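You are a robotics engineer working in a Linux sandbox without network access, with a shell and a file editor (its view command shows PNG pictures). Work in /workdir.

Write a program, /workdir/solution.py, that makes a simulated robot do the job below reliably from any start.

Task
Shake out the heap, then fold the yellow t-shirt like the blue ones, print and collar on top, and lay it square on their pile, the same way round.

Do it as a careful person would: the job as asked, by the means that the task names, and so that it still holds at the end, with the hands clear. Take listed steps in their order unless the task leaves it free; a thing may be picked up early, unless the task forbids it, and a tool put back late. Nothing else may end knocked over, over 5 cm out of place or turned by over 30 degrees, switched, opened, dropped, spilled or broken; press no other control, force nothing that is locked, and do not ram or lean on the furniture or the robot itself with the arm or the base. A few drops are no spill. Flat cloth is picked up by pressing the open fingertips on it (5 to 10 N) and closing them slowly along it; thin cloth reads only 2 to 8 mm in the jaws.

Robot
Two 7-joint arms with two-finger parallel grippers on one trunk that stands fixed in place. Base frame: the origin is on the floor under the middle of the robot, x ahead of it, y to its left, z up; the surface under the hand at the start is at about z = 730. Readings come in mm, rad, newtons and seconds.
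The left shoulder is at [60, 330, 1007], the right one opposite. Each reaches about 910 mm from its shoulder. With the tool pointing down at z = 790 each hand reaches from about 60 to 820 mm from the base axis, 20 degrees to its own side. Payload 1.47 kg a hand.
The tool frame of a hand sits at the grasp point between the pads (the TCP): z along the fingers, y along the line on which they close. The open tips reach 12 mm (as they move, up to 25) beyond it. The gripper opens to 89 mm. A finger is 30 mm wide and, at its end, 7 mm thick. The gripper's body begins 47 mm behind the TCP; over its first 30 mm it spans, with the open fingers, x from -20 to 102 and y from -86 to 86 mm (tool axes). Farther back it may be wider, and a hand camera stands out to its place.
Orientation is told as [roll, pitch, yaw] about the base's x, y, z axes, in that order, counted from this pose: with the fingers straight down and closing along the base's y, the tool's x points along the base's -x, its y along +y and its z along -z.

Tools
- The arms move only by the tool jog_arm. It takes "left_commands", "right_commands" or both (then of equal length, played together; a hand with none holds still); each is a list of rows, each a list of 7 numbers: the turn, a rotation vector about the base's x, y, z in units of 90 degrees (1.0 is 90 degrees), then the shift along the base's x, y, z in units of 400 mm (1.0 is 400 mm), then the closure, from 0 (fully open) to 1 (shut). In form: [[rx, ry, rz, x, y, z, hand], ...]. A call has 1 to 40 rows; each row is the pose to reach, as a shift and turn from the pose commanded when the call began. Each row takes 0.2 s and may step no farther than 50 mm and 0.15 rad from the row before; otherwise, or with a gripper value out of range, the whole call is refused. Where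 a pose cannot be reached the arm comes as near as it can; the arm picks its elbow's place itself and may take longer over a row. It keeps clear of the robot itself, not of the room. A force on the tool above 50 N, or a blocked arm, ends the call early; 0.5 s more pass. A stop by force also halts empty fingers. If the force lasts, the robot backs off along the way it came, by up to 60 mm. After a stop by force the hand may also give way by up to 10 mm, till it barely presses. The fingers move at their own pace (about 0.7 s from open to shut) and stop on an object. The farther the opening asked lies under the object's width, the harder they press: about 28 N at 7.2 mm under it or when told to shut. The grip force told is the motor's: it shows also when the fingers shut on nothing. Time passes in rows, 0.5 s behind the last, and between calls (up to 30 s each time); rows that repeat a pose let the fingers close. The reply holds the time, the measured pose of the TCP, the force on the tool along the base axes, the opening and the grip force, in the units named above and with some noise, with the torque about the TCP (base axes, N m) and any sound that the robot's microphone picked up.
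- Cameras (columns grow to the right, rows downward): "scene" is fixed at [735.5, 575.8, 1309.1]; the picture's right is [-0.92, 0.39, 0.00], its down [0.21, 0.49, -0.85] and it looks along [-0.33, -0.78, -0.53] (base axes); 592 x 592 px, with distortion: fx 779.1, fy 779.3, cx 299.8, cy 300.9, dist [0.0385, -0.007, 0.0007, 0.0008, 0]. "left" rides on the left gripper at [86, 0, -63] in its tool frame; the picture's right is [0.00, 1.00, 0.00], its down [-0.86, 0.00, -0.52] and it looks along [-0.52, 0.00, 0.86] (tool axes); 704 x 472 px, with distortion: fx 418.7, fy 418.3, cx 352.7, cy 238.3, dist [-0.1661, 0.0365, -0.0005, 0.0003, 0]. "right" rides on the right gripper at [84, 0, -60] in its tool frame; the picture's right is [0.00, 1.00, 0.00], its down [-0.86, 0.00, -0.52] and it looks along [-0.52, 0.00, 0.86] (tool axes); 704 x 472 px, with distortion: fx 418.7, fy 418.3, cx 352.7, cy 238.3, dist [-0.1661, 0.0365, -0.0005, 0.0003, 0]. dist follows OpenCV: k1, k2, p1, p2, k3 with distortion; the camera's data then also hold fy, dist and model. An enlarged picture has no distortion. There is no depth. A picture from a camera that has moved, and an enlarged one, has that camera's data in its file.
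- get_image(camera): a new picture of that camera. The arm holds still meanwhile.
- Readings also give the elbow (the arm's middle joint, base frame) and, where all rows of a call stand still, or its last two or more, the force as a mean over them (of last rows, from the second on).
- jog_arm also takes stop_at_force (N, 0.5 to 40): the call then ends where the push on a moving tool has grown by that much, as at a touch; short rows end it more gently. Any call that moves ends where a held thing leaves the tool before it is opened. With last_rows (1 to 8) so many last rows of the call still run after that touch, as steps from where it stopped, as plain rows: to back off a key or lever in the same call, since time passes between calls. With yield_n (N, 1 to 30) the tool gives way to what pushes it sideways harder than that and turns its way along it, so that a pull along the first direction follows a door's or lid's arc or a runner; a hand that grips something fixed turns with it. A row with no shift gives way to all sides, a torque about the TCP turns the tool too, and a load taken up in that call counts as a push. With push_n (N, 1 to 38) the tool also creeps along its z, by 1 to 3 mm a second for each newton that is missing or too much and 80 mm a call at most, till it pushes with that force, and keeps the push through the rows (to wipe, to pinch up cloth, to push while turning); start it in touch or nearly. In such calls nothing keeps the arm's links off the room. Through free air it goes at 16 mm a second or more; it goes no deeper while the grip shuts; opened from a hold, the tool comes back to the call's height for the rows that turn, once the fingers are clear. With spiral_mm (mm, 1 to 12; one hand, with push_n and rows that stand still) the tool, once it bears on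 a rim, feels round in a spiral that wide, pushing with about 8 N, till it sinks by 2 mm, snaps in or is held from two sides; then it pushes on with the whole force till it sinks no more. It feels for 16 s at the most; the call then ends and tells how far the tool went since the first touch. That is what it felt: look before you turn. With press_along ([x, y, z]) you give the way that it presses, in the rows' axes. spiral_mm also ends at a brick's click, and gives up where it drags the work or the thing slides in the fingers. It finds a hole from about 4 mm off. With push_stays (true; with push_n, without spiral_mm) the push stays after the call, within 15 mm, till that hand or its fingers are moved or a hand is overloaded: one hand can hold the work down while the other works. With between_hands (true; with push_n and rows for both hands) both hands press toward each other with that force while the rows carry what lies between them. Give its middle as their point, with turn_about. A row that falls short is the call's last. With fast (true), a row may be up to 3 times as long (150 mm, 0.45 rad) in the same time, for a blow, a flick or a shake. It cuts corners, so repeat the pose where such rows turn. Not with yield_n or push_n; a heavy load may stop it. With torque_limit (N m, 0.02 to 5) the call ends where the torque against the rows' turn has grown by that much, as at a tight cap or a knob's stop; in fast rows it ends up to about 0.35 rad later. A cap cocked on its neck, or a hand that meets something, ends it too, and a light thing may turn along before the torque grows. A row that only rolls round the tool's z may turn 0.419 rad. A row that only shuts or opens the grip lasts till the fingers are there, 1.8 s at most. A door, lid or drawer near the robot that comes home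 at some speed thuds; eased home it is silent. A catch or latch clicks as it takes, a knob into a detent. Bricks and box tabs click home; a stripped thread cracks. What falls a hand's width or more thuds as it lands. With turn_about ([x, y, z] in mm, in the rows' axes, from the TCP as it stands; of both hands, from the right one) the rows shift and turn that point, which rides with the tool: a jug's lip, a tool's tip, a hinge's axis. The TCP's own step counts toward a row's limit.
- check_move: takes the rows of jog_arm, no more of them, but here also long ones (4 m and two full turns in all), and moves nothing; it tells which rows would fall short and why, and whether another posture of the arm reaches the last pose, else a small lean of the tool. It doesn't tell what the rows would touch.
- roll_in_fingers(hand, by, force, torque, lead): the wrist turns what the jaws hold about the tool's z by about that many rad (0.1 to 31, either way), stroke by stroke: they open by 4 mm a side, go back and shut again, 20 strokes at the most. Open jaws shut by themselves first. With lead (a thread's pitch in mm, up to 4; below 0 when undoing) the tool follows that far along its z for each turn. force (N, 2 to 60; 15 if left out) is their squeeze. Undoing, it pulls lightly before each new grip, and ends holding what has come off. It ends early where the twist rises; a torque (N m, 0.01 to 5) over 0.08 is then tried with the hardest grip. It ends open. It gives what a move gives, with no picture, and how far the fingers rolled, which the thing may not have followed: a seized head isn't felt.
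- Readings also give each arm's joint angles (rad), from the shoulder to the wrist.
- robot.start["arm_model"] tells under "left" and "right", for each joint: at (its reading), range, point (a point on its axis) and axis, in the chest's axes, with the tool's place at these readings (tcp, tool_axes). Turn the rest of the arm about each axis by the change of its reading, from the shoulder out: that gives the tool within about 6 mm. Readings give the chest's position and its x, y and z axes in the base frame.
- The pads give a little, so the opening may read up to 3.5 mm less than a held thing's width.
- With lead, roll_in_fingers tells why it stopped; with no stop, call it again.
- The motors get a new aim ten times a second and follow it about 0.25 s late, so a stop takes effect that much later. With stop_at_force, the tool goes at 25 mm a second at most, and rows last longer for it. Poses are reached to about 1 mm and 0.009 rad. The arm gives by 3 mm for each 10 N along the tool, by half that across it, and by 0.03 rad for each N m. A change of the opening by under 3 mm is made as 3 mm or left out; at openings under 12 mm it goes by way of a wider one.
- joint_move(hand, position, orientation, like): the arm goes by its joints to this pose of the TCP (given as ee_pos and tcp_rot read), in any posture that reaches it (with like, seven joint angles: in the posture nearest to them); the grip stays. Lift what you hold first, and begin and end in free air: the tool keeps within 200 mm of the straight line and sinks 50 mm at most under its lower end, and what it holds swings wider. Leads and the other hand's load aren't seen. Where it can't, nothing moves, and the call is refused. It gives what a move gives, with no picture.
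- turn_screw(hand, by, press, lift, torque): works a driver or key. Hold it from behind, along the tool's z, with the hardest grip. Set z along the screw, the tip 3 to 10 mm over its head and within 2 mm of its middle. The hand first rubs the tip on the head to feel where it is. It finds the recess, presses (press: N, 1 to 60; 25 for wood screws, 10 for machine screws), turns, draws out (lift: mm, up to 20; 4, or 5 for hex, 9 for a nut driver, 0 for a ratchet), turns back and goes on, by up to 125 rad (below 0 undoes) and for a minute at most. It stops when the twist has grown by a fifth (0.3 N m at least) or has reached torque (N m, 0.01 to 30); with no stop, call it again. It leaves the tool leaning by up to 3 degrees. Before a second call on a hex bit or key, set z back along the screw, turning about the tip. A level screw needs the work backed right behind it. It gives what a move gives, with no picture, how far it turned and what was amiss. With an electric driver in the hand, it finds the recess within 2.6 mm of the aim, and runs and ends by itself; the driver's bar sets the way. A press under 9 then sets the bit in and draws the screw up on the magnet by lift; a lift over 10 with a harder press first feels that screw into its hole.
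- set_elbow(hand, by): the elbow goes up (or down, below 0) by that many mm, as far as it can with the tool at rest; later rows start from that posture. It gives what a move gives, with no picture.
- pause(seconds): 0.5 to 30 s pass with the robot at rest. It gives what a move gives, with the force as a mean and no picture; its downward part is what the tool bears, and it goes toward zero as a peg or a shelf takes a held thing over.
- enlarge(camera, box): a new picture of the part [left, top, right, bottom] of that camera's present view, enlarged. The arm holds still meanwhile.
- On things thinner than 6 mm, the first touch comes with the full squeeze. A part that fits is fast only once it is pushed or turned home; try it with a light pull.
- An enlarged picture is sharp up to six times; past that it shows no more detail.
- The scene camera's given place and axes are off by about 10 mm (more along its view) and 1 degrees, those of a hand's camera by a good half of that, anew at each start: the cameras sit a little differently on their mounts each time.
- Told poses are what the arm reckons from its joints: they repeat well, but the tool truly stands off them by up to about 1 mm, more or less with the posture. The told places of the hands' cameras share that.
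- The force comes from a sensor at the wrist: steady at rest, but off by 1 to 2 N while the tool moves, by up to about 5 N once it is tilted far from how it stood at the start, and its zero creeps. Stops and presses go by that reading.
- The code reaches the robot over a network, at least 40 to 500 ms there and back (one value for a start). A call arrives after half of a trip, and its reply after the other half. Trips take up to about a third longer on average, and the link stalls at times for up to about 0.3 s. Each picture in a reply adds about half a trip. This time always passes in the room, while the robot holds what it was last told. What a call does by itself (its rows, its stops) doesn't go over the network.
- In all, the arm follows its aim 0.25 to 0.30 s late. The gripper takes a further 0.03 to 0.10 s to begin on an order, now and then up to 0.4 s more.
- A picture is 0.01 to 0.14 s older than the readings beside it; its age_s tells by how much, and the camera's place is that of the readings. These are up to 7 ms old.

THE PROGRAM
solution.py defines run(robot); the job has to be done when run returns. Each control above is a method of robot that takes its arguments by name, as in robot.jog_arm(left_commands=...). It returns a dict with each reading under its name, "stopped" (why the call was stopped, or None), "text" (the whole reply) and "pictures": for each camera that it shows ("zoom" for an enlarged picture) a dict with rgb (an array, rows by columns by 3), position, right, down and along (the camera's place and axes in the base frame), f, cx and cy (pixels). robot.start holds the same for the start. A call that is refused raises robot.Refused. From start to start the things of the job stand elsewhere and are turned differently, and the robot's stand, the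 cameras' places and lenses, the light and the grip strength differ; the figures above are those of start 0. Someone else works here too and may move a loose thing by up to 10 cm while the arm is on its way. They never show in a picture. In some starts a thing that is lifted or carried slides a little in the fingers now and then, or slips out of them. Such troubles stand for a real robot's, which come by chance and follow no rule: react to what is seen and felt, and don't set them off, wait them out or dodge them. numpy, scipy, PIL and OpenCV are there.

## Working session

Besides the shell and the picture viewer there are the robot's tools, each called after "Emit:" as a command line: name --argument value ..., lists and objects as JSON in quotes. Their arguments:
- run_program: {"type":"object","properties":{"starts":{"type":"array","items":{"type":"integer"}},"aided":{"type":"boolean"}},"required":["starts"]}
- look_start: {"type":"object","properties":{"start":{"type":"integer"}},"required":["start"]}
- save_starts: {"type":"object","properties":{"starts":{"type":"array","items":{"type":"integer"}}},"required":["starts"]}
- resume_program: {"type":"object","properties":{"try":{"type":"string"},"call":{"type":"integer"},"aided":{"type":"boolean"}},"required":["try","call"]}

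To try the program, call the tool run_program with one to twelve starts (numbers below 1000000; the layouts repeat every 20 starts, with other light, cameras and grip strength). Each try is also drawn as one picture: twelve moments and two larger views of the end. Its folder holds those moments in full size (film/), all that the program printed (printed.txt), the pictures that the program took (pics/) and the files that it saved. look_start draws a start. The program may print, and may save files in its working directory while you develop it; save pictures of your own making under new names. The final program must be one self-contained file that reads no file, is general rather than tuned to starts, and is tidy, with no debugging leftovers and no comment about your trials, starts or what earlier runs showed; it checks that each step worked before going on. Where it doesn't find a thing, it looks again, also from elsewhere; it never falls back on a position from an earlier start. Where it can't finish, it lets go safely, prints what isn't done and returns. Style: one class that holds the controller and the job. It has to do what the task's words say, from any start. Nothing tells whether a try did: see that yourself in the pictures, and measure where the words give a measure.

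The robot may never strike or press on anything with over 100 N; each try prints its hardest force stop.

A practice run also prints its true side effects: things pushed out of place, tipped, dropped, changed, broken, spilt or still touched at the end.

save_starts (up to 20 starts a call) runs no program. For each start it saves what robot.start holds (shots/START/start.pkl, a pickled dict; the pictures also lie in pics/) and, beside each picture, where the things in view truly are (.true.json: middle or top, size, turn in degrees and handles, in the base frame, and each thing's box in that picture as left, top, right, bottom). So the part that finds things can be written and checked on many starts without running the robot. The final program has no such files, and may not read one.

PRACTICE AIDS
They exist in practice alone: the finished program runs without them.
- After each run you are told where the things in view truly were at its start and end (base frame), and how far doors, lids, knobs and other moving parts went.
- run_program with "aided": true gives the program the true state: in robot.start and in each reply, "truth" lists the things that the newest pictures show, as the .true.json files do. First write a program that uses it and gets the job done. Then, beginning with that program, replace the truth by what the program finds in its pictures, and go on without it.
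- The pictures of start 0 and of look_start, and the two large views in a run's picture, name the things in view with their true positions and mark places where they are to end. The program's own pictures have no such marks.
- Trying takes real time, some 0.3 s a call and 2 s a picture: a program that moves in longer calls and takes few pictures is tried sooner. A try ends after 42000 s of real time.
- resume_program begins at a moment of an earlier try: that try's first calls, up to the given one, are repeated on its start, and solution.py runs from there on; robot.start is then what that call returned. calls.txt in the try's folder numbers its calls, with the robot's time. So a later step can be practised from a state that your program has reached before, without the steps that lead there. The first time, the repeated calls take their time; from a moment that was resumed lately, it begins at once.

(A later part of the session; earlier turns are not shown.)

```bash
cd /workdir/src; cat c_vision.py d_shape.py
```

```text
# ---------------------------------------------------------------- cameras

def camera_axes(picture):
    return np.array([picture['right'], picture['down'], picture['along']], float)


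def remount(picture, error):
    """The picture with its camera shifted and turned by a mounting error (camera axes)."""
    axes = camera_axes(picture)
    right, down, along = Rotation.from_rotvec(error[3:]).as_matrix().T@axes
    return {**picture, 'position': picture['position']+error[:3]@axes, 'right': right, 'down': down, 'along': along}


def project(picture, points):
    local = (np.asarray(points, float)-picture['position'])@camera_axes(picture).T
    depth = np.maximum(local[..., 2], 1e-3)
    x, y = local[..., 0]/depth, local[..., 1]/depth
    k1, k2, p1, p2, k3 = picture.get('dist', [0]*5)
    r2 = np.minimum(x*x+y*y, 4)
    gain = 1+r2*(k1+r2*(k2+r2*k3))
    column = picture['f']*(x*gain+2*p1*x*y+p2*(r2+2*x*x))+picture['cx']
    row = picture.get('fy', picture['f'])*(y*gain+p1*(r2+2*y*y)+2*p2*x*y)+picture['cy']
    return np.where((r2 < 4)[..., None], np.stack([column, row], -1), -1e4)


def on_plane(picture, rays, height):
    """Where rays, given in the camera's axes, meet a level plane."""
    ways = rays@camera_axes(picture)
    return picture['position'][:2]+ways[:, :2]*(height-picture['position'][2])/ways[:, 2:]


def map_to_table(cells):
    """From [row, column] of the overhead map to [x, y]."""
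    return MAP_CORNER-np.asarray(cells, float)*PIXEL


def at_height(points, height):
    return np.concatenate([points, np.full(np.shape(points)[:-1]+(1,), height)], -1)


def overhead(picture, height):
    """The picture redrawn as a map of a level plane."""
    grid = map_to_table(np.moveaxis(np.indices(np.array(MAP_SHAPE)//8+1)*8, 0, -1))
    coarse = project(picture, at_height(grid, height)).astype(np.float32)
    rows, columns = np.indices(MAP_SHAPE, np.float32)/8
    source = cv2.remap(coarse, columns, rows, cv2.INTER_LINEAR)
    return cv2.remap(picture['rgb'], source, None, cv2.INTER_CUBIC)


def sample(image, points):
    """The values of an overhead map at points of the table."""
    cells = np.moveaxis((MAP_CORNER-points)/PIXEL, -1, 0)
    return ndimage.map_coordinates(image, cells, order=1, mode='nearest')


def matching_rays(pictures, table):
    """For each pair of pictures, the rays to the spots that both show."""
    sift = cv2.SIFT_create(contrastThreshold=0.015, edgeThreshold=8)
    found = []
    for picture in pictures:
        top = overhead(picture, table+30)
        lit = (cv2.blur(top.max(2), (5, 5)) > 45).astype(np.uint8)
        lit[map_to_table(np.arange(MAP_SHAPE[0])[:, None])[:, 0] < 300] = 0
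        spots, looks = sift.detectAndCompute(cv2.cvtColor(top, cv2.COLOR_RGB2GRAY), lit)
        places = map_to_table(np.reshape([spot.pt[::-1] for spot in spots], (-1, 2)))
        found.append((places, (at_height(places, table+30)-picture['position'])@camera_axes(picture).T, looks))
    pairs = []
    for i, j in combinations(range(len(pictures)), 2):
        (places_i, rays_i, looks_i), (places_j, rays_j, looks_j) = found[i], found[j]
        if min(len(places_i), len(places_j)) < 4:
            continue
        near = (distance(places_i[:, None], places_j[None]) < 70).astype(np.uint8)
        hits = np.array([(m[0].queryIdx, m[0].trainIdx)
                         for m in cv2.BFMatcher().knnMatch(looks_i, looks_j, 2, mask=near)
                         if len(m) == 2 and m[0].distance < min(0.65*m[1].distance, 220)])
        if len(hits) > 3:
            pairs.append((i, j, rays_i[hits[:, 0]], rays_j[hits[:, 1]]))
    return pairs


def mounting_error(pictures, table):
    """How a hand's camera sits off its told place, from overlapping pictures of the table."""
    pairs = matching_rays(pictures, table)
    if not pairs:
        return np.zeros(6)
    spread = np.array([5, 5, 0, .01, .01, .01])     # the shift along the view follows from the table's height

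    def misses(guess):
        cameras = [remount(picture, guess*spread) for picture in pictures]
        gaps = [0.7*guess]
        for i, j, rays_i, rays_j in pairs:
            across = np.cross(rays_i@camera_axes(cameras[i]), rays_j@camera_axes(cameras[j]))
            gaps.append(across@(cameras[i]['position']-cameras[j]['position'])/np.linalg.norm(across, axis=1))
        return np.concatenate(gaps)

    guess = np.zeros(6)
    for scale in (6, 2, 0.8):
        guess = least_squares(misses, guess, bounds=(-4, 4), loss='cauchy', f_scale=scale).x
    error = guess*spread
    cameras = [remount(picture, error) for picture in pictures]
    rises = []
    for i, j, rays_i, rays_j in pairs:
        rise, miss = crossing_height(cameras[i], rays_i, cameras[j], rays_j, table)
        rises += list(rise[(miss < 2) & (np.abs(rise) < 22)])
    if len(rises) > 20:
        error[2] += np.median(rises)
    return error


def crossing_height(first, first_rays, second, second_rays, level):
    """How far above a level the rays of two cameras cross, and by how much they miss each other."""
    gap, raised = (on_plane(first, first_rays, z)-on_plane(second, second_rays, z) for z in (level, level+1))
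    slope = raised-gap
    rise = -(gap*slope).sum(1)/(slope*slope).sum(1)
    return rise, np.linalg.norm(gap+rise[:, None]*slope, axis=1)


# ---------------------------------------------------------------- finding cloth

def disc(radius):
    size = 2*round(radius/PIXEL)+1
    return cv2.getStructuringElement(cv2.MORPH_ELLIPSE, (size, size))


def table_colour(top):
    """The colour of the table's wood in an overhead map, where glare doesn't clip it."""
    colours = top[:550:4, 110::4].reshape(-1, 3)
    red, green, blue = colours.T
    wooden = (green > 70) & (red > 0.97*green) & (blue > 0.57*green) & (blue < 0.9*green)
    return np.median(colours[wooden & (red <= max(GLARE, np.percentile(red[wooden], 2)))], axis=0)


def colour_masks(image, wood):
    """The yellow, blue, pink and teal parts of a picture, judged against the table's colour.

    Glare clips red first, then green. It makes all colours paler, and never the table's yellower.
    """
    smooth = cv2.GaussianBlur(image.astype(np.float32), (0, 0), 0.8)+1
    red, green, blue = np.moveaxis(smooth/(wood/wood.max()).astype(np.float32), -1, 0)
    lit, red_clipped, green_clipped = smooth.max(2) > 30, smooth[..., 0] > GLARE, smooth[..., 1] > GLARE
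    paleness = blue/np.where(red_clipped, green, np.minimum(red, green))
    return SimpleNamespace(
        yellow=lit & (paleness < np.where(green_clipped, 0.92, 0.75)) & (green > 0.7*red),
        blue=lit & (blue > 1.7*red) & (blue > 1.6*green),
        pink=lit & (green < np.where(red_clipped, 0.98, 0.86)*red) & (blue > 1.25*green),
        teal=lit & (green > 1.35*red) & (blue < 1.6*green))


def find_cloth(top, wood, colour):
    """The largest patch of cloth of that colour in an overhead map, or None."""
    masks = colour_masks(top, wood)
    cloth = cv2.morphologyEx(getattr(masks, colour).astype(np.uint8), cv2.MORPH_OPEN, disc(1.5))
    printed = (masks.pink | masks.teal) & (cv2.dilate(cloth, np.ones((31, 31), np.uint8)) > 0)
    cloth = cv2.morphologyEx(cloth | printed, cv2.MORPH_CLOSE, disc(3))
    outlines = cv2.findContours(cloth, cv2.RETR_EXTERNAL, cv2.CHAIN_APPROX_NONE)[0]
    outline = max(outlines, key=cv2.contourArea, default=None)
    if outline is None or cv2.contourArea(outline)*PIXEL**2 < 8000:
        return None
    mask = cv2.drawContours(np.zeros_like(cloth), [outline], 0, 1, cv2.FILLED)
    edge = even_loop(map_to_table(outline[:, 0, ::-1]))
    along = np.roll(edge, -4, 0)-np.roll(edge, 4, 0)
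    inward = np.c_[-along[:, 1], along[:, 0]]/np.maximum(np.linalg.norm(along, axis=1), 1e-6)[:, None]
    shade = shading(top)
    return SimpleNamespace(
        top=top, mask=mask, edge=edge, inward=inward, area=mask.sum()*PIXEL**2,
        points=map_to_table(np.argwhere(mask[::2, ::2])*2),
        pink=map_to_table(np.argwhere(masks.pink & (mask > 0))),
        printed=map_to_table(np.argwhere(printed & (mask > 0))), face_up=(printed & (mask > 0)).sum() > 60,
        lines=-detail(shade, 1.2, 3.5), wrinkles=np.abs(detail(shade, 3, 8)))


def shading(top):
    """How bright the yellow cloth is, as a logarithm. Where glare clips a colour, the next one stands in."""
    red, green, blue = np.moveaxis(top.astype(np.float32), -1, 0)
    green = np.maximum(green, 2.1*blue*(green > GLARE))
    return np.log(np.maximum(red, 1.1*green*(red > GLARE))+green+10)


def detail(image, finest, coarsest):
    return cv2.GaussianBlur(image, (0, 0), finest/PIXEL)-cv2.GaussianBlur(image, (0, 0), coarsest/PIXEL)


def even_loop(points):
    """A closed outline, smoothed, running anticlockwise in steps of 2 mm."""
    if cv2.contourArea(points.astype(np.float32), True) < 0:
        points = points[::-1]
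    points = ndimage.gaussian_filter1d(points, 1.5, axis=0, mode='wrap')
    points = np.r_[points, points[:1]]
    run = np.r_[0, np.cumsum(distance(points[1:], points[:-1]))]
    steps = np.arange(0, run[-1], 2)
    return np.stack([np.interp(steps, run, column) for column in points.T], -1)


def find_corners(cloth):
    """The outline's corners: their place, their way out and how much of a circle round them is cloth."""
    kernel = disc(30).astype(np.float32)
    fill = sample(cv2.filter2D(cloth.mask.astype(np.float32), -1, kernel/kernel.sum()), cloth.edge)
    corners = []
    for i in np.flatnonzero((fill == ndimage.minimum_filter1d(fill, 25, mode='wrap')) & (fill < 0.41)):
        tip = cloth.edge[i]
        out = tip-cloth.points[distance(cloth.points, tip) < 45].mean(0)
        corners.append(SimpleNamespace(index=i, tip=tip, out=bearing(out), fill=fill[i]))
    return corners


def find_stitching(cloth):
    """For each point of the outline, whether a hem's line of stitches runs just inside it."""
    depths = np.arange(9, 19)
    darkness = sample(cloth.lines, cloth.edge[:, None]+cloth.inward[:, None]*depths[:, None])
    return ndimage.uniform_filter1d(darkness, 9, axis=0, mode='wrap').max(1) > 0.028


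def find_hem(cloth, corners):
    """The numbers of the two corners between which the whole hem is seen to run, or None."""
    stitched = find_stitching(cloth)
    hem, best = None, 0.65
    for i, j in permutations(range(len(corners)), 2):
        first, last = corners[i], corners[j]
        part = (first.index+np.arange((last.index-first.index) % len(cloth.edge))) % len(cloth.edge)
        length = distance(first.tip, last.tip)
        bow = np.abs(to_local(np.r_[first.tip, bearing(last.tip-first.tip)], cloth.edge[part])[:, 1]).max()
        if 250 < length < 345 and bow < 6+0.07*length and stitched[part[5:-5]].mean() > best:
            hem, best = {i, j}, stitched[part[5:-5]].mean()
    return hem


def fit_shirt(cloth):
    """The frame in which the pattern of a flat shirt best fits the outline."""
    margin = np.array([200, 400])
    drawing = cv2.polylines(np.ones((850, 800), np.uint8), [np.int32(SHIRT+margin)[:, ::-1].copy()], True, 0)
    gaps = cv2.distanceTransform(drawing, cv2.DIST_L2, 5)
    edge = cloth.edge[::3]

    def misses(frame):
        return ndimage.map_coordinates(gaps, (to_local(frame, edge)+margin).T, order=1, mode='nearest')

    guesses = [np.r_[cloth.points.mean(0)-205*toward(angle), angle] for angle in range(0, 360, 10)]
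    fits = []
    for frame in sorted(guesses, key=lambda frame: np.minimum(misses(frame), 40).mean())[:4]:
        for scale in (15, 4):
            fit = least_squares(misses, frame, loss='cauchy', f_scale=scale, x_scale=[1, 1, .2], max_nfev=25)
            frame = fit.x
        fits.append(fit)
    return min(fits, key=lambda fit: fit.cost).x


def extents(points, axis, stations):
    """How far the points reach, both ways, along one axis at given stations of the other."""
    reach = [points[np.abs(points[:, 1-axis]-station) < 3, axis] for station in stations]
    return np.array([(part.min(), part.max()) if len(part) else (np.inf, -np.inf) for part in reach]).T


def hold_at(cloth, tip, inset=16):
    """Where to pinch a tip of the outline, and the way in which the tip points."""
    out = bearing(tip-cloth.points[distance(cloth.points, tip) < 45].mean(0))
    return tip-inset*toward(out), out


def read_shirt(cloth):
    """The frame and the measures of a shirt that lies spread out, or None. Its sleeves and its hem may be turned in."""
    if cloth.area < 105000:
        return None
    frame = fit_shirt(cloth)
    local = to_local(frame, cloth.edge)
    across = np.array([-115, -85, -25, 0, 25, 85, 115])
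    tops, _ = extents(local, 0, across)
    shoulders = np.abs(tops-np.interp(np.abs(across), *np.array(HALF_SHIRT[:6]).T[::-1]))
    _, hem = extents(local, 0, np.arange(-125, 126, 25))
    low, high = extents(local, 1, np.arange(220, 341, 30))
    sleeves = np.abs(extents(local, 1, [130]))
    if not (shoulders.max() < 26 and hem[1:-1].min() > 320 and sleeves.min() > 155 and (high-low).min() > 250
            and (high-low).max() > 280 and np.abs(np.r_[low, high]).max() < HALF_WIDTH+22):
        return None
    body = np.mgrid[40:415:3, -135:136:3].reshape(2, -1).T
    plain = body[(body[:, 0] > 250) | (np.abs(np.abs(body[:, 1])-102) < 17)]
    return SimpleNamespace(
        frame=frame, heading=wrap(frame[2]-180), length=np.median(hem), shortest=hem.min(),
        hem_tips=cloth.edge[(local@[[1, 1], [-1, 1]]).argmax(0)],
        narrowest=np.ptp(extents(local, 1, np.arange(220, 401, 20)), axis=0).min(),
        roughness=np.percentile(sample(cloth.wrinkles, to_table(frame, plain)), 95))


def collar_middle(outline):
    """How far across the middle between the collar's tips lies, in an outline given as places on the shirt."""
    sides = [outline[np.abs(outline[:, 1]-side*52) < 32] for side in (-1, 1)]
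    return np.mean([part[(part[:, 0]-0.1*np.abs(part[:, 1])).argmin(), 1] for part in sides])


def read_box(cloth, heading):
    """The rectangle that a folded thing fills. Its frame lies in its middle, u near the heading."""
    angle = cv2.minAreaRect(cloth.edge.astype(np.float32))[2]
    frame = np.r_[cloth.points.mean(0), heading+(angle-heading+45) % 90-45]
    for _ in range(2):
        local = to_local(frame, cloth.edge)
        stations = [np.linspace(*np.percentile(to_local(frame, cloth.points)[:, axis], [12, 88]), 12) for axis in (0, 1)]
        sides, ends = extents(local, 1, stations[0]), extents(local, 0, stations[1])
        limits = np.array([np.median(ends, axis=1), np.median(sides, axis=1)])
        slope = np.median([(side[6:]-side[:6])/(stations[0][6]-stations[0][0]) for side in sides])
        frame = np.r_[to_table(frame, limits.mean(1)), frame[2]+np.degrees(np.arctan(slope))]
    size = np.ptp(limits, axis=1)
    return SimpleNamespace(frame=frame, size=size, fill=cloth.area/size.prod(),
                           sticking_out=(np.abs(to_local(frame, cloth.edge))-size/2).max())


def read_folded(cloth, heading):
    """The rectangle of a folded shirt, with its collar's tips, and the place of the print in it."""
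    box = read_box(cloth, heading)
    collar = to_local(box.frame, cloth.edge)[:, 0].max()-box.size[0]/2
    box.frame, box.size[0] = moved_along(box.frame, collar/2), box.size[0]+collar
    box.overall = np.ptp(to_local(box.frame, cloth.edge), axis=0)
    box.cloth, box.emblem = cloth, to_local(box.frame, cloth.pink).sum(0)/max(len(cloth.pink), 1)
    return box


def spreading_holds(cloth, last_held, by_hem):
    """Pairs of tips by which to spread the cloth, the most promising first, as (tip, tip, whole hem).

    Best is the hem. Next best is the tip that hung lowest the last time: it is a true corner of the shirt.
    By_hem tells that the places last held were the hem's corners.
    """
    corners = find_corners(cloth)
    if len(corners) < 2:
        return []
    tips = np.array([corner.tip for corner in corners])
    merit = 0.6*distance(tips, cloth.points.mean(0))+[600*(0.4-max(corner.fill, 0.29)) for corner in corners]
    hem = find_hem(cloth, corners)
    if hem is None and cloth.area > 105000:
        gaps = distance(tips[:, None], to_table(fit_shirt(cloth), [[SHIRT_LENGTH, -HALF_WIDTH], HALF_SHIRT[-1]]))
        hem = set(gaps.argmin(0)) if gaps.min(0).max() < 85 else None
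    held = np.zeros(len(tips), bool)
    if len(last_held) == 2:
        gaps = distance(tips[:, None], last_held)
        held = gaps.min(1) < 60
        depth = np.abs(to_local(np.r_[last_held[0], bearing(last_held[1]-last_held[0])], tips)[:, 1])
        merit[(depth+0.5*merit*~held).argmax()] += 150
        if by_hem and cloth.area > 85000 and gaps.min(0).max() < 60:
            hem = set(gaps.argmin(0))
    ranked = []
    for i, j in combinations(range(len(tips)), 2):
        score = merit[i]+merit[j]+min(distance(tips[i], tips[j]), 260)+1000*({i, j} == hem)-200*(held[i] and held[j])
        ranked.append((score, tips[i], tips[j], {i, j} == hem))
    return [entry[1:] for entry in sorted(ranked, key=lambda entry: -entry[0])]
```

```bash
cd /workdir/src; sed -n 1,300p e_job.py
```

```text
# ---------------------------------------------------------------- the job

class ShirtFolder:
    """The steps of the job. A step that didn't work raises RuntimeError."""

    TABLE = 730.
    PARK = {'left': pose_at([400, 380], 1050, 70), 'right': pose_at([450, -250], 1100)}
    WORK_VIEWS = [view_from(520, -170, 1450), view_from(600, -400, 1450), view_from(500, -700, 1350)]
    NEAR_EDGE, LEFT_EDGE = 290., 120.       # of the table
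    HANG = 420.                             # the line over which the shirt hangs
    SHAKEN = np.array([345., -195, 0])      # where a shake leaves the held edge, and the way the cloth lies
    LAID = np.array([355., -100, -10])      # the same for the hem of the shirt that is to be folded
    FACING = {'left': 90, 'right': -90}     # headings with which the hands can work close together
    NARROWER = np.array([12, 3])            # than the pile, at shoulders and hem: the creases spread later
    GRIPS = ((85, 3), (95, 0))              # span and height of the hands that lift the strip, at each try
    INWARD = 12                             # their lean toward each other
    MOST_SPREADS, MOST_FOLDS = 28, 3
    TROUBLES = (RuntimeError, ValueError)   # a step that didn't work; an outline that can't be measured

    def __init__(self, robot):
        self.robot = robot
        self.state = robot.start
        self.opening = dict.fromkeys(SIDE, FULL_OPENING)
        self.mount = np.zeros(6)
        self.wood = None
        self.pile_height = self.TABLE+50
        self.pile = None                    # its rectangle, as last seen
        self.home = None                    # its first frame, while it is away from there
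        self.last_held = []
        self.moves = []                     # how the cloth has been spread so far
        self.left_to_do = 'shaking out, folding and stacking the shirt'

    @staticmethod
    def require(condition, trouble):
        if not condition:
            raise RuntimeError(trouble)

    # ------------------------------------------------------------ moving

    def pose(self, hand):
        turn = Rotation.from_euler('xyz', self.state[hand+'_tcp_rot'])
        way = turn.apply([0, 0, -1])
        lean = np.degrees(np.arccos(min(-way[2], 1)))*unit(way[:2])
        tip = self.state[hand+'_ee_pos']+TIP*way
        heading = (turn_of([0, 0, 0, 0, *lean]).inv()*turn).as_rotvec(degrees=True)[2]
        outward = bearing(tip-SHOULDER[hand])
        return np.r_[tip, outward+wrap(heading-outward), lean]

    def holds(self, hand):
        return self.opening[hand] == 0 and self.state[hand+'_gripper_width'] > 1

    def attempt(self, paths, step=45, **options):
        """Take the hands together through their waypoints: poses, with or without an opening.

        Step is the length of a row, for all waypoints or for each. True if nothing stopped the move.
        """
        count = len(next(iter(paths.values())))
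        steps = np.broadcast_to(step, count)
        rows = {hand: [opened(self.pose(hand), self.opening[hand])] for hand in paths}
        for k in range(count):
            legs = {hand: (rows[hand][-1], within_reach(hand, np.r_[path[k], rows[hand][-1][6]][:7]))
                    for hand, path in paths.items()}
            parts = 1
            for start, end in legs.values():
                tilt, spin = np.radians(distance(start[4:6], end[4:6])), np.radians(end[3]-start[3])
                parts = max(parts, (distance(start[:3], end[:3])+TIP*tilt)/steps[k],
                            np.hypot(tilt, spin)/(0.0027*max(steps[k], 45)))
            for hand, (start, end) in legs.items():
                rows[hand] += [opened(row, end[6]) for row in np.linspace(start, end, int(np.ceil(parts))+1)[1:]]
        if steps.max() > 46:
            options['fast'] = True
        return all(self.send({hand: rows[hand][first:first+40] for hand in rows}, options)
                   for first in range(1, len(rows[hand]), 40))

    def send(self, rows, options):
        commands = {}
        for hand, poses in rows.items():
            now = self.pose(hand)
            commands[hand+'_commands'] = [
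                [*(turn_of(pose)*turn_of(now).inv()).as_rotvec(degrees=True)/90,
                 *(tcp_of(pose)-tcp_of(now))/400, 1-pose[6]/FULL_OPENING] for pose in poses]
        try:
            self.state = self.robot.jog_arm(**commands, **options)
        except self.robot.Refused:
            return False
        for hand, poses in rows.items():
            width = self.state[hand+'_gripper_width']
            if not self.state['stopped']:
                self.opening[hand] = poses[-1][6]
            elif width > 20 or self.opening[hand]:
                self.opening[hand] = min(width, FULL_OPENING)
        return not self.state['stopped'] and all(
            distance(self.pose(hand)[:3], poses[-1][:3]) < 20 for hand, poses in rows.items())

    def move(self, paths, step=45, **options):
        self.require(self.attempt(paths, step, **options), 'a move was stopped')

    def carry(self, paths, step=45):
        self.move(paths, step)
        self.require(all(map(self.holds, paths)), 'the cloth slipped from the fingers')

    def approach(self, poses, opening, above=45):
        """Bring the open hands over their poses. Arms that get in each other's way start anew."""
        paths = {hand: [opened(shifted(pose, rise=140), opening)]+2*[shifted(pose, rise=above)] for hand, pose in poses.items()}
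        if not self.attempt(paths, 120):
            self.retire(self.PARK['right'])
            self.move(paths, 120)

    def unwind(self, hand):
        """Park a hand with its joints in the middle of their ranges."""
        pose = self.PARK[hand]
        try:
            self.state = self.robot.joint_move(
                hand=hand, position=list(tcp_of(pose)), orientation=list(turn_of(pose).as_euler('xyz')),
                like=[0.1, -0.3, 0, 2.0, 0, 1.3, np.radians(pose[3])])
        except self.robot.Refused:
            self.attempt({hand: [pose, pose]}, 100)

    def retire(self, right):
        """Park the left hand and take the right one, open, to a pose."""
        paths = {}
        for hand, goal in (('left', self.PARK['left']), ('right', right)):
            raised = self.pose(hand)
            raised[2] = max(raised[2], self.TABLE+170)
            aside = shifted(raised, [0, SIDE[hand]*max(150-SIDE[hand]*raised[1], 0)])
            paths[hand] = [raised, aside, opened(goal, FULL_OPENING), goal, goal]
        stopped = not self.attempt(paths, 140)
        twisted = [hand for hand in SIDE if stopped or np.abs(self.state[hand+'_joint angles'])[[0, 2]].max() > 0.65]
        for hand in sorted(twisted, key=lambda hand: self.pose(hand)[0]):
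            self.unwind(hand)
        if twisted:
            self.move({hand: path[2:] for hand, path in paths.items()}, 100)

    def pinch(self, poses, opening=32):
        """Press the open fingertips on the cloth and shut them."""
        self.approach(poses, opening)
        self.carry({hand: [shifted(pose, rise=8), pose, pose, opened(pose, opening/2), opened(pose, 0), shifted(pose, rise=8)]
                    for hand, pose in poses.items()}, 20)

    def let_go(self, poses, opening=32):
        self.move({hand: [opened(pose, opening), shifted(pose, rise=40), shifted(pose, rise=80)] for hand, pose in poses.items()})

    def put_down(self):
        """Lay down whatever the hands still hold, and let go."""
        for hand in filter(self.holds, SIDE):
            pose = self.pose(hand)
            if pose[2] > self.TABLE+250:
                pose[:2] = self.HANG-35, np.clip(pose[1], -440, 50)
            pose[2] = min(pose[2], self.TABLE+(15 if pose[1] > -450 and self.home is None else 90))
            self.attempt({hand: [pose, pose]}, 80)
        self.attempt({hand: [opened(self.pose(hand), 45), shifted(self.pose(hand), rise=50)] for hand in SIDE})
        self.last_held = []

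    # ------------------------------------------------------------ looking

    def picture(self, box=None):
        if box is None:
            return remount(self.robot.get_image(camera='right')['pictures']['right'], self.mount)
        return remount(self.robot.enlarge(camera='right', box=box)['pictures']['zoom'], self.mount)

    def get_ready(self):
        """Free the wrists, and learn how the right hand's camera sits."""
        for hand in SIDE:
            self.unwind(hand)
        pictures = []
        for view in ((500, -620, 1150), (500, -700, 1230, -75), (500, -430, 1400), (520, -170, 1230, 65)):
            self.move({'right': 2*[view_from(*view)]}, 100)
            pictures.append(self.picture())
        self.mount = mounting_error(pictures, self.TABLE)

    def look(self, colour, height, views):
        """The cloth of that colour, seen closely from the first of the views that shows it."""
        for view in views:
            self.retire(view)
            picture = self.picture()
            top = overhead(picture, height)
            self.wood = table_colour(top)
            cloth = find_cloth(top, self.wood, colour)
            if cloth:
                spots = project(picture, at_height(cloth.edge, height))
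                last = np.tile(picture['rgb'].shape[1::-1], 2)-1
                picture = self.picture(np.clip(np.r_[spots.min(0)-20, spots.max(0)+20], 0, last).astype(int).tolist())
                cloth = find_cloth(overhead(picture, height), self.wood, colour)
            if cloth:
                cloth.picture = picture
                return cloth
        raise RuntimeError(f'no {colour} cloth is in sight')

    def look_at_work(self, thickness=5):
        return self.look('yellow', self.TABLE+thickness, self.WORK_VIEWS)

    def front_faces_away(self, middle):
        """Whether the fixed camera sees the print on the far side of the shirt that hangs at that point."""
        picture = self.robot.get_image(camera='scene')['pictures']['scene']
        masks = colour_masks(picture['rgb'], table_colour(overhead(picture, self.TABLE)))
        among_yellow = cv2.morphologyEx(masks.yellow.astype(np.uint8), cv2.MORPH_CLOSE, np.ones((61, 61), np.uint8))
        spots = np.argwhere((masks.pink | masks.teal) & (among_yellow > 0))[:, ::-1]
        return (distance(spots, project(picture, middle)) < 120).sum() > 40

    def find_pile(self, near):
        """The pile's rectangle, with u pointing to the collar, from straight above."""
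        views = [view_from(*near[:2], 1350), view_from(500, -450, 1400), view_from(600, -800, 1300)]
        middle = self.look('blue', self.pile_height, views).points.mean(0)
        cloth = self.look('blue', self.pile_height-4, [view_from(*middle-[20, 0], 1200)])
        self.require(len(cloth.pink) > 50, "the pile's print is not in sight")
        pile = max((read_box(cloth, heading) for heading in (0, 90)), key=lambda box: box.size[0])
        return read_folded(cloth, wrap(pile.frame[2]+180*(to_local(pile.frame, cloth.printed.mean(0))[0] > 0)))

    def measure_pile(self):
        """Find the pile, and its height from two views of its print."""
        above = self.find_pile([500, -700]).cloth
        aside = self.look('blue', self.pile_height-4, [view_from(*above.points.mean(0)+[-40, 160], 1200)])
        self.require(len(aside.pink) > 50, "the pile's print is not in sight")
        sights = []
        for cloth in (above, aside):
            ray = at_height(cloth.pink.mean(0), self.pile_height-4)-cloth.picture['position']
            sights += [cloth.picture, ray[None]@camera_axes(cloth.picture).T]
        self.pile_height += crossing_height(*sights, self.pile_height-4)[0][0]
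        self.pile = self.find_pile(above.points.mean(0))

    # ------------------------------------------------------------ shaking out

    def on_table(self, tip):
        return tip[0] > self.NEAR_EDGE-5 and tip[1] < self.LEFT_EDGE

    def drag_in(self, cloth):
        """Lift the cloth by one tip and draw it out along the middle of the table."""
        tips = [corner.tip for corner in sorted(find_corners(cloth), key=lambda corner: corner.fill)]
        for tip in tips+[cloth.edge[distance(cloth.edge, [500, -200]).argmin()]]:
            poses, costs = pinch_options('right', *hold_at(cloth, tip, 24), self.TABLE)
            if self.on_table(tip) and len(poses):
                self.pinch({'right': poses[costs.argmin()]}, 44)
                high, end = pose_at([560, -20], self.TABLE+570, 20, 50), pose_at([420, -400], self.TABLE+12, -70)
                self.carry({'right': [high, high, end, end]}, 100)
                self.last_held = []
                return self.let_go({'right': end})
        raise RuntimeError('the shirt is out of reach')

    def hang_up(self, poses, middle, opening):
        """Pinch, and lift the cloth clear with the hands side by side. Gives their headings and their span."""
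        self.pinch(poses, opening)
        line = poses['left'][:2]-poses['right'][:2]
        span, turn = max(np.linalg.norm(line), LEAST_SPAN), wrap(90-bearing(line))
        headings = {hand: poses[hand][3]+turn for hand in SIDE}
        frame = np.array([self.HANG, middle, 0])
        halfway = abreast(headings, (frame+np.r_[poses['right'][:2]+line/2, -turn])/2, self.TABLE+280, span)
        for hand in SIDE:
            halfway[hand][4:] = poses[hand][4:]/2
        self.carry(in_turn(halfway, abreast(headings, frame, self.TABLE+490, span, 25)), 100)
        return headings, span

    def fling(self, headings, span, end, lead_in, short=0):
        """Swing the hanging cloth out, and draw it back over the table to the end frame, or so far short of it.

        The lead-in comes first, as stages of (way ahead of the end, height, lean).
        """
        swing = lead_in+[(425, 520, 55), (375, 310, 40), (215, 100, 15)]
        stages = [abreast(headings, moved_along(end, ahead), self.TABLE+height, span, lean) for ahead, height, lean in swing]
        stages += 2*[abreast(headings, moved_along(end, short), self.TABLE+10, span-6)]
        stages = [within_twist(stage) for stage in stages]
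        self.carry(in_turn(*stages), len(swing)*[149]+[65, 65])
        self.let_go(stages[-1])
        self.last_held = [pose[:2] for pose in stages[-1].values()]

    def shake(self, poses):
        """Lift the cloth by two tips, pull it taut, shake it and fling it out."""
        middle = self.SHAKEN[1]
        headings, span = self.hang_up(poses, middle, 42)
        wide = abreast(headings, np.array([self.HANG, middle, 0]), self.TABLE+490, min(span+200, 520), 25)
        self.attempt(in_turn(wide), 10, stop_at_force=3.5)
        self.require(all(map(self.holds, SIDE)), 'the cloth slipped from the fingers')
        span = max(self.pose('left')[1]-self.pose('right')[1]-12, LEAST_SPAN)
        shaking = [(135+60*way, 500+35*way, 25) for way in (1, 1, -1, -1, 1, 1, -1)]
        self.fling(headings, span, self.SHAKEN, shaking+[(55, 490, 25)])
        return 'shaken'

    def lay_by_hem(self, poses, cloth, was_spread):
        """Lift the shirt by its hem and lay it face up: with the collar far, or else ready for a change of hands.

        Turning the shirt over curls its hem. It curls least if left slack, with the corners turned inward.
        """
        line = poses['left'][:2]-poses['right'][:2]
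        lay_ahead = (cloth.points.mean(0)-poses['right'][:2])@toward(bearing(line)-90) > 0
        headings, span = self.hang_up(poses, self.LAID[1], 32)
        self.carry(in_turn(*2*[abreast(headings, np.array([self.HANG, self.LAID[1], 0]), self.TABLE+490, 272, 25)]))
        if was_spread:
            goes_ahead = lay_ahead == cloth.face_up
        else:
            goes_ahead = self.moves[-1] == 'turned' or self.front_faces_away([self.HANG, self.LAID[1], self.TABLE+220])
        span, room_to_smooth = np.clip(span+22, 280, 302), 0
        if goes_ahead != lay_ahead:
            headings = {hand: headings[hand]+side*(45 if lay_ahead else -45) for hand, side in SIDE.items()}
            span, room_to_smooth = 260, 55
        if goes_ahead:
            self.fling(headings, span, self.LAID, 3*[(55, 490, 25)], room_to_smooth)
            return 'laid'
        stages = []
        for y, height, turn in ((-200, 470, 30), (-300, 400, 60), (-140, 170, 75), (0, 10, 80), (0, 10, 80)):
            stages.append(within_twist(abreast(headings, np.array([520, y, turn]), self.TABLE+height, span-6)))
```

```bash
cd /workdir/src; sed -n 300,600p e_job.py; cat x_log.py y_dbg.py z_run.py
```

```text
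            stages.append(within_twist(abreast(headings, np.array([520, y, turn]), self.TABLE+height, span-6)))
        self.carry(in_turn(*stages), 80)
        self.let_go(stages[-1])
        self.last_held = [pose[:2] for pose in stages[-1].values()]
        return 'turned'

    def smooth_hem(self, shirt):
        """Turn a hem that has curled up back down, with the open fingertips just clear of the flat cloth."""
        stages = []
        for past, height, span, lean in ((-65, -1, 160, 0), (-15, -1, 190, 0), (10, 12, 210, -4), (55, 3, 250, -12)):
            frame = np.r_[to_table(shirt.frame, [shirt.length+past, 0]), shirt.heading]
            frame = moved_along(frame, max(self.NEAR_EDGE-frame[0], 0))
            stages.append(abreast(dict.fromkeys(SIDE, 0), frame, self.TABLE+height, span, lean))
        self.approach(stages[0], 70, 40)
        self.move(in_turn(stages[0], *stages), 20)
        self.move({hand: [shifted(pose, rise=85)] for hand, pose in stages[-1].items()})
        return 'smoothed'

    def draw_back(self, shirt, way):
        """Draw a flat shirt that hangs over the table's edge back onto it, by the shoulders."""
        poses = {hand: least_leaning(hand, level_poses(to_table(shirt.frame, [52, -100*side]), self.TABLE, shirt.heading))
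                 for hand, side in SIDE.items()}
        self.pinch(poses)
        stages = [{hand: shifted(pose, along*toward(shirt.heading), rise) for hand, pose in poses.items()}
                  for along, rise in ((25, 55), (way+20, 55), (way, 12), (way, 12))]
        self.carry(in_turn(*stages), 25)
        self.let_go(stages[-1])
        return 'drawn back'

    def count_since(self, move, earlier):
        """How often a move has been made since another one was."""
        return list(takewhile(lambda made: made != earlier, reversed(self.moves))).count(move)

    def open_further(self, cloth):
        """Make the move that promises most toward a flat shirt, and tell which it was."""
        shaken = 'shaken' in self.moves
        stuck = self.count_since('laid', 'shaken') > 3
        shirt = read_shirt(cloth)
        choices = [(*shirt.hem_tips, True)] if shirt else []
        choices += spreading_holds(cloth, self.last_held, self.moves[-1:] in (['laid'], ['turned']))
        choices = [choice for choice in choices if not (stuck and choice[2])]
        for a, b, whole_hem in choices[self.moves[-3:].count('failed')//2:][:5]:
            whole_hem = whole_hem and shaken
            body_beyond = (cloth.points.mean(0)-b)@toward(bearing(a-b)-90) > 0
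            if body_beyond != cloth.face_up:
                a, b = b, a
            holds = [hold_at(cloth, tip, 16 if whole_hem else 24) for tip in (a, b)]
            poses = self.on_table(a) and self.on_table(b) and pinch_pair(*holds, self.TABLE, 200*whole_hem)
            if poses:
                return self.lay_by_hem(poses, cloth, bool(shirt)) if whole_hem else self.shake(poses)
        self.drag_in(cloth)
        return 'dragged'

    def laid_shirt(self, cloth):
        """The shirt, with how far it is from its place, if it lies face up with its collar far; else None."""
        shirt = read_shirt(cloth) if cloth.face_up else None
        if shirt:
            shirt.ahead, shirt.aside = to_table(shirt.frame, [SHIRT_LENGTH-20, 0])-self.LAID[:2]
            shirt.askew = wrap(shirt.heading-self.LAID[2])
        return shirt if shirt and abs(shirt.askew) < 25 and shirt.ahead < 80 and abs(shirt.aside) < 70 else None

    def lies_ready(self, shirt):
        """Whether the shirt lies smooth and in its place. The oftener it has been laid, the less is asked."""
        patience = max(self.count_since('laid', 'folded')-2, 0)
        return (abs(shirt.askew) < 11.5 and -62 < shirt.ahead < 35 and abs(shirt.aside) < 50
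                and shirt.roughness < 0.036+0.01*patience and shirt.narrowest > 296-5*patience
                and shirt.shortest > SHIRT_LENGTH-19-5*patience)

    def spread(self, cloth, shirt):
        """Make the move that the cloth needs next, and tell which it was."""
        if shirt and self.moves[-1:] != ['failed']:
            curled = shirt.shortest < SHIRT_LENGTH-18 and shirt.roughness > 0.05
            overhang = max(-50-shirt.ahead, self.NEAR_EDGE-shirt.hem_tips[:, 0].min())
            if overhang > 5 and self.count_since('drawn back', 'laid') < 2:
                return self.draw_back(shirt, overhang+35)
            if overhang <= 5 and curled and self.count_since('smoothed', 'laid') < 2:
                return self.smooth_hem(shirt)
        return self.open_further(cloth)

    def lay_flat(self):
        """Shake the shirt out till it lies flat and face up, with its collar far. Gives the cloth as it lies then."""
        while True:
            cloth = self.look_at_work()
            shirt = self.laid_shirt(cloth)
            if shirt and self.lies_ready(shirt):
                return cloth
            self.require(len(self.moves) < self.MOST_SPREADS, "the shirt doesn't come to lie flat")
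            try:
                self.moves.append(self.spread(cloth, shirt))
            except self.TROUBLES:
                self.moves.append('failed')
                self.put_down()

    # ------------------------------------------------------------ folding

    def fold_side(self, frame, side, shoulder, hem):
        """Raise the crease between two places till the side hangs free, and lay it back with the side underneath."""
        heading, outward = wrap(frame[2]-180), side*toward(frame[2]+90)
        poses = {hand: least_leaning(hand, level_poses(to_table(frame, place), self.TABLE, heading)[2:])
                 for hand, place in (('right', shoulder), ('left', hem))}
        self.pinch(poses)

        def taut_crease(inward, height):
            return {hand: shifted(pose, -5*SIDE[hand]*toward(heading)-inward*outward, height) for hand, pose in poses.items()}

        self.carry(in_turn(taut_crease(140, 150)), 40)
        end = taut_crease(7, 10)
        self.carry(in_turn(taut_crease(28, 22), end, end), 30)
        self.let_go(end, 28)

    def fold_sides(self, cloth):
        """Fold both sides under, each with its sleeve, leaving a strip with the collar in its middle."""
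        self.moves.append('folded')
        frame, widths = fit_shirt(cloth), self.pile.size[1]-self.NARROWER
        local = to_local(frame, cloth.edge)
        across = np.array([collar_middle(local)-5, np.median(extents(local, 1, [310, 330, 350]).mean(0))])-widths/2
        for side in (-1, 1):
            top, bottom = extents(local, 0, across)
            self.fold_side(frame, side, [top[0]+24, across[0]], [bottom[1]-26, across[1]])
            cloth = self.look_at_work(8)
            local = to_local(frame, cloth.edge)
            self.require(cloth.area > 55000 and (side*local[:, 1]).max() < widths[1]/2+40, "a side didn't fold under")
            across = np.median(extents(local, 1, [60, 80, 100, 330, 350, 370])[0].reshape(2, 3), axis=1)+widths
        strip = read_box(cloth, wrap(frame[2]-180))
        self.require(strip.size[0] > 365 and abs(strip.size[1]-self.pile.size[1]) < 30 and strip.sticking_out < 22,
                     "the sides aren't folded straight")
        return cloth, strip

    # ------------------------------------------------------------ stacking

    def slide_board(self, start, goal):
        """Slide the board under the pile from one frame to another, with two fingertips on its edge."""
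        side = np.sign(start[1]-goal[1])
        ways = [distance(start[:2], goal[:2])*toward(frame[2]-90*side) for frame in (start, goal)]
        course = CubicHermiteSpline([0, 1], [start[:2], goal[:2]], ways)
        path = []
        for part, gap in [(0, 60)]+[(part, 34) for part in np.linspace(0, 1, 9)]:
            behind = bearing(course(part, 1))+180*side
            place = course(part)+(self.pile.size[1]/2+gap)*toward(behind)
            path.append(least_leaning('right', level_poses(place, self.TABLE-3, behind)))
        self.move({'right': [opened(shifted(path[0], rise=170), 70)]+2*[shifted(path[0], rise=80)]}, 100)
        self.attempt({'right': [shifted(path[0], rise=3)]}, 20, stop_at_force=8)
        if self.pose('right')[2] < path[0][2]+9:
            away = shifted(path[-1], 20*toward(goal[2]+90*side), 5)
            self.move({'right': [*path, path[-1], away, shifted(away, rise=90)]}, [10, 10]+10*[20]+[45])

    def fetch_pile(self, cloth):
        """Bring the pile, on its board, beside the cloth, where both hands reach it."""
        self.pile = self.find_pile(self.pile.frame)
        self.home = self.pile.frame
        turn = np.clip(-self.home[2]/2, 0, 12)
        beside = cloth.edge[cloth.edge[:, 0] < 600, 1].min()
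        goal = np.array([450, beside-self.pile.size[1]/2-45-1.7*turn, turn])
        for _ in range(3):
            self.slide_board(self.pile.frame, goal)
            self.pile = self.find_pile(goal)
            if self.pile.frame[1] > goal[1]-50:
                return
        raise RuntimeError("the pile's board doesn't slide")

    def return_pile(self, colour):
        """Slide the board back to where it stood. The colour is that of the shirt on top."""
        for _ in range(3):
            self.slide_board(self.pile.frame, self.home)
            top = self.look(colour, self.pile_height+5, [view_from(*self.home[:2]+[0, 100], 1350), *self.WORK_VIEWS])
            self.pile.frame = read_box(top, self.home[2]).frame
            if abs(self.pile.frame[1]-self.home[1]) < 35:
                self.home = None
                return
        raise RuntimeError("the pile's board isn't back in its place")

    def take_strip(self, grip):
        """Pinch the strip, with the sides under it, across a frame. Gives the hands' span."""
        for span, height in self.GRIPS:
            if all(map(self.holds, SIDE)):
                self.let_go({hand: shifted(self.pose(hand), rise=-6) for hand in SIDE}, 52)
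            self.pinch(abreast(self.FACING, grip, self.TABLE+height, span, 0, self.INWARD), 52)
            if min(self.state[hand+'_gripper_width'] for hand in SIDE) > 5:
                break
        return span

    def lay_on_pile(self, grip):
        """Lift the strip by its middle, so that it hangs folded in half, and draw it onto the pile, collar first."""
        span = self.take_strip(grip)
        pile, length = self.pile.frame, self.pile.size[0]

        def over(frame, along, above, lean):
            return abreast(self.FACING, moved_along(frame, along), self.pile_height+above, span+4, lean, self.INWARD)

        self.carry(in_turn(over(grip, 0, 80, 0), over(grip, 0, length+30, 20)), 40)
        self.carry(in_turn(*3*[over(pile, length/2+15, length+30, 35)]), 40)
        end = over(pile, 15-length/2, 14, 0)
        self.carry(in_turn(over(pile, length/2+10, length-25, 35), end, end), 30)
        self.let_go(end, 30)

    def pat_down(self):
        """Press the folded shirt lightly, at its fold and at its shoulders."""
        for along in (-75, 45):
            pats = abreast(self.FACING, moved_along(self.pile.frame, along), self.pile_height+5, 112, 12, self.INWARD)
            self.move({hand: [opened(shifted(pose, rise=80), 45), shifted(pose, rise=45)] for hand, pose in pats.items()})
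            self.attempt(in_turn(pats), 20, stop_at_force=5)
            self.move({hand: [shifted(self.pose(hand), rise=70)] for hand in SIDE})

    def inspect(self):
        """The rectangle of the shirt on the pile, with whether it is neat and whether it is square with the pile."""
        pile = self.pile
        cloth = self.look('yellow', self.pile_height+12, [view_from(*pile.frame[:2]-[20, 0], 1300), *self.WORK_VIEWS])
        packet = read_folded(cloth, pile.frame[2])
        packet.neat = ((packet.overall-pile.overall).max() < 32 and (packet.size-pile.size).min() > -10
                       and packet.sticking_out < 15 and packet.fill > 0.9
                       and len(cloth.pink) > 0.45*len(pile.cloth.pink) and distance(packet.emblem, pile.emblem) < 28)
        packet.square = ((np.abs(to_local(pile.frame, cloth.edge))-pile.size/2).max() < 28
                         and colour_masks(cloth.top, self.wood).blue.sum()*PIXEL**2 < 3200)
        return packet

    def stack(self, cloth, strip):
        """Fetch the pile, and fold the strip in half onto it."""
        self.fetch_pile(cloth)
        cloth = self.look_at_work(8)
        strip = read_box(cloth, strip.frame[2])
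        local = to_local(strip.frame, cloth.edge)
        middle = local[:, 0].max()-self.pile.size[0]-16
        low, high = np.median(extents(local, 1, middle+np.array([-15, 0, 15])), axis=1)
        self.require(140 < high-low < 220, 'the folded sides have come open')
        self.lay_on_pile(np.r_[to_table(strip.frame, [middle, (low+high)/2]), strip.frame[2]])
        self.pat_down()
        packet = self.inspect()
        self.require(packet.neat, "the shirt isn't folded neatly")
        self.require(packet.square, "the shirt doesn't lie square on the pile")

    def clear_pile(self):
        """Lift the shirt off the pile and its board, and slide them back."""
        cloth = self.look_at_work(25)
        if np.abs(to_local(self.pile.frame, cloth.points)).max(1).min() < 130:
            place = cloth.points[distance(cloth.points, cloth.points.mean(0)).argmin()]
            down = least_leaning('right', level_poses(place, self.TABLE, 0))
            self.move({'right': [opened(shifted(down, rise=200), 44)]+2*[shifted(down, rise=105)]}, 100)
            self.attempt({'right': [down]}, 20, stop_at_force=5)
            down = self.pose('right')
            self.carry({'right': [opened(down, 22), opened(down, 0), shifted(down, rise=20)]})
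            high, end = pose_at(place, self.TABLE+520), pose_at([520, -20], self.TABLE+60)
            self.carry({'right': [high, pose_at([520, -100], self.TABLE+520), end, end]}, 80)
            self.let_go({'right': end})
        self.last_held = []
        self.pile = self.find_pile(self.pile.frame)
        self.return_pile('blue')

    # ------------------------------------------------------------ the whole job

    def fold_and_stack(self):
        """Shake, fold and stack; a fold that goes wrong is shaken out and begun anew."""
        for folds in range(1, self.MOST_FOLDS+1):
            self.left_to_do = 'shaking out, folding and stacking the shirt'
            flat = self.lay_flat()
            try:
                self.left_to_do = 'folding the shirt and stacking it neatly'
                return self.stack(*self.fold_sides(flat))
            except self.TROUBLES:
                if folds == self.MOST_FOLDS or len(self.moves) > self.MOST_SPREADS-9:
                    raise
            self.put_down()
            if self.home is not None:
                self.clear_pile()

    def give_up(self, trouble):
        print(f'Not done: {self.left_to_do}, because {trouble}.')
        self.put_down()
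        try:
            if self.home is not None:
                self.retire(self.WORK_VIEWS[1])
                self.slide_board(self.pile.frame, self.home)
            self.retire(self.PARK['right'])
        except self.TROUBLES as more:
            print(f'Not done: tidying up, because {more}.')

    def run(self):
        try:
            self.get_ready()
            self.measure_pile()
            self.fold_and_stack()
            self.left_to_do = 'putting the pile back in its place'
            self.return_pile('yellow')
            self.retire(self.PARK['right'])
        except self.TROUBLES as trouble:
            self.give_up(trouble)

def show(box):
    return {k: np.round(np.array(v, float), 3 if k == 'roughness' else 2 if k == 'fill' else 0).tolist() for k, v in vars(box).items() if k != 'cloth'}
class Trial(ShirtFolder):
    def require(self, condition, trouble):
        if not condition: log('TROUBLE', trouble)
        super().require(condition, trouble)
    def lies_ready(self, shirt):
        ready = super().lies_ready(shirt); log('SHIRT', ready, show(shirt)); return ready
    def spread(self, cloth, shirt):
        move = super().spread(cloth, shirt); log('MOVE', move); return move
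    def hang_up(self, poses, middle, opening):
        log('SPREAD', opening == 32, poses['left'].round().tolist(), poses['right'].round().tolist())
        return super().hang_up(poses, middle, opening)
    def fold_side(self, frame, side, shoulder, hem):
        log('SIDE', side, frame, np.round(shoulder), np.round(hem))
        super().fold_side(frame, side, shoulder, hem)
    def fold_sides(self, cloth):
        cloth, strip = super().fold_sides(cloth); log('STRIP', show(strip)); return cloth, strip
    def fetch_pile(self, cloth):
        super().fetch_pile(cloth); log('PILE', self.home, show(self.pile), self.pile_height)
    def lay_on_pile(self, grip):
        log('GRIP', grip); super().lay_on_pile(grip)
    def inspect(self):
        packet = super().inspect(); log('PLACED', show(packet), len(packet.cloth.pink), len(self.pile.cloth.pink))
        return packet
def run(robot):
    import traceback
    spy = Spy(robot); job = spy.job = Trial(spy)
    try: job.run()
    except Exception as e:
        log(traceback.format_exc()); print('FAILED', repr(e))
    print(job.moves)

import time, pickle, sys
np.set_printoptions(precision=1, suppress=True, linewidth=200)
CENTRES = {(521,-155):0,(538,-153):1,(515,-162):2,(516,-151):3,(523,-148):4,(509,-159):5,(528,-148):6,(515,-151):7,(516,-171):8,(515,-178):9,(542,-161):10,(533,-172):12,(533,-150):13,(532,-181):14,(518,-173):15,(531,-174):16,(531,-156):17,(513,-153):18,(539,-154):19}
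def log(*a):
    with open('log.txt', 'a') as f: print(*a, file=f)
def layout(robot):
    t = [t for t in robot.start.get('truth') or [] if 'yellow' in t['name']]
    return CENTRES[min(CENTRES, key=lambda c: np.hypot(c[0]-t[0]['centre'][0], c[1]-t[0]['centre'][1]))] if t else 0
class Spy:
    def __init__(s, robot):
        s.r = robot; s.start = robot.start; s.Refused = robot.Refused; s.t0 = time.time(); s.n = 0; s.calls = 0; s.job = None
    def __getattr__(s, name):
        def call(**kw):
            f = sys._getframe(1); names = []
            while f: names.append(f.f_code.co_name); f = f.f_back
            names = [n for n in names if n not in ('send', 'move', 'attempt', 'carry', 'picture', 'look', 'call', 'snap') and not n.startswith('<')]
            r = getattr(s.r, name)(**kw); s.calls += 1
            if name in ('get_image', 'enlarge'):
                c = 'zoom' if name == 'enlarge' else kw['camera']
                tag = names[1] if names[0] == 'look_at_work' else names[0]
                pickle.dump({**r['pictures'][c], 'truth': r.get('truth'), 'mount': s.job.mount, 'wood': s.job.wood, 'held': s.job.last_held}, open(f'p_{s.n:03d}_{c}_{tag}.pkl', 'wb'))
                if c != 'right': log(f'   pic {s.n} {c} {tag} call {s.calls}', *[f"open {t.get('lies_open')}" for t in r.get('truth') or [] if 'yellow' in t['name']])
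                s.n += 1
            else:
                extra = [l for l in r['text'].split('\n') if not l.startswith(('time_s', 'left_', 'right_', 'chest', 'left joints', 'right joints'))]
                hs = [h for h in SIDE if h+'_commands' in kw or kw.get('hand') == h]
                n = len(kw.get(hs[0]+'_commands', [])) if hs else 0
                log(f"[{r['time_s']:.1f} real {time.time()-s.t0:.0f}] jog {names[0]} n={n}", *[f"{h[0].upper()} {np.array(r[h+'_ee_pos'])} w{r[h+'_gripper_width']} F{r[h+'_force']} q{np.round(r[h+'_joint angles'],1)}" for h in hs], *extra)
            return r
        return call


def run(robot):
    ShirtFolder(robot).run()
```

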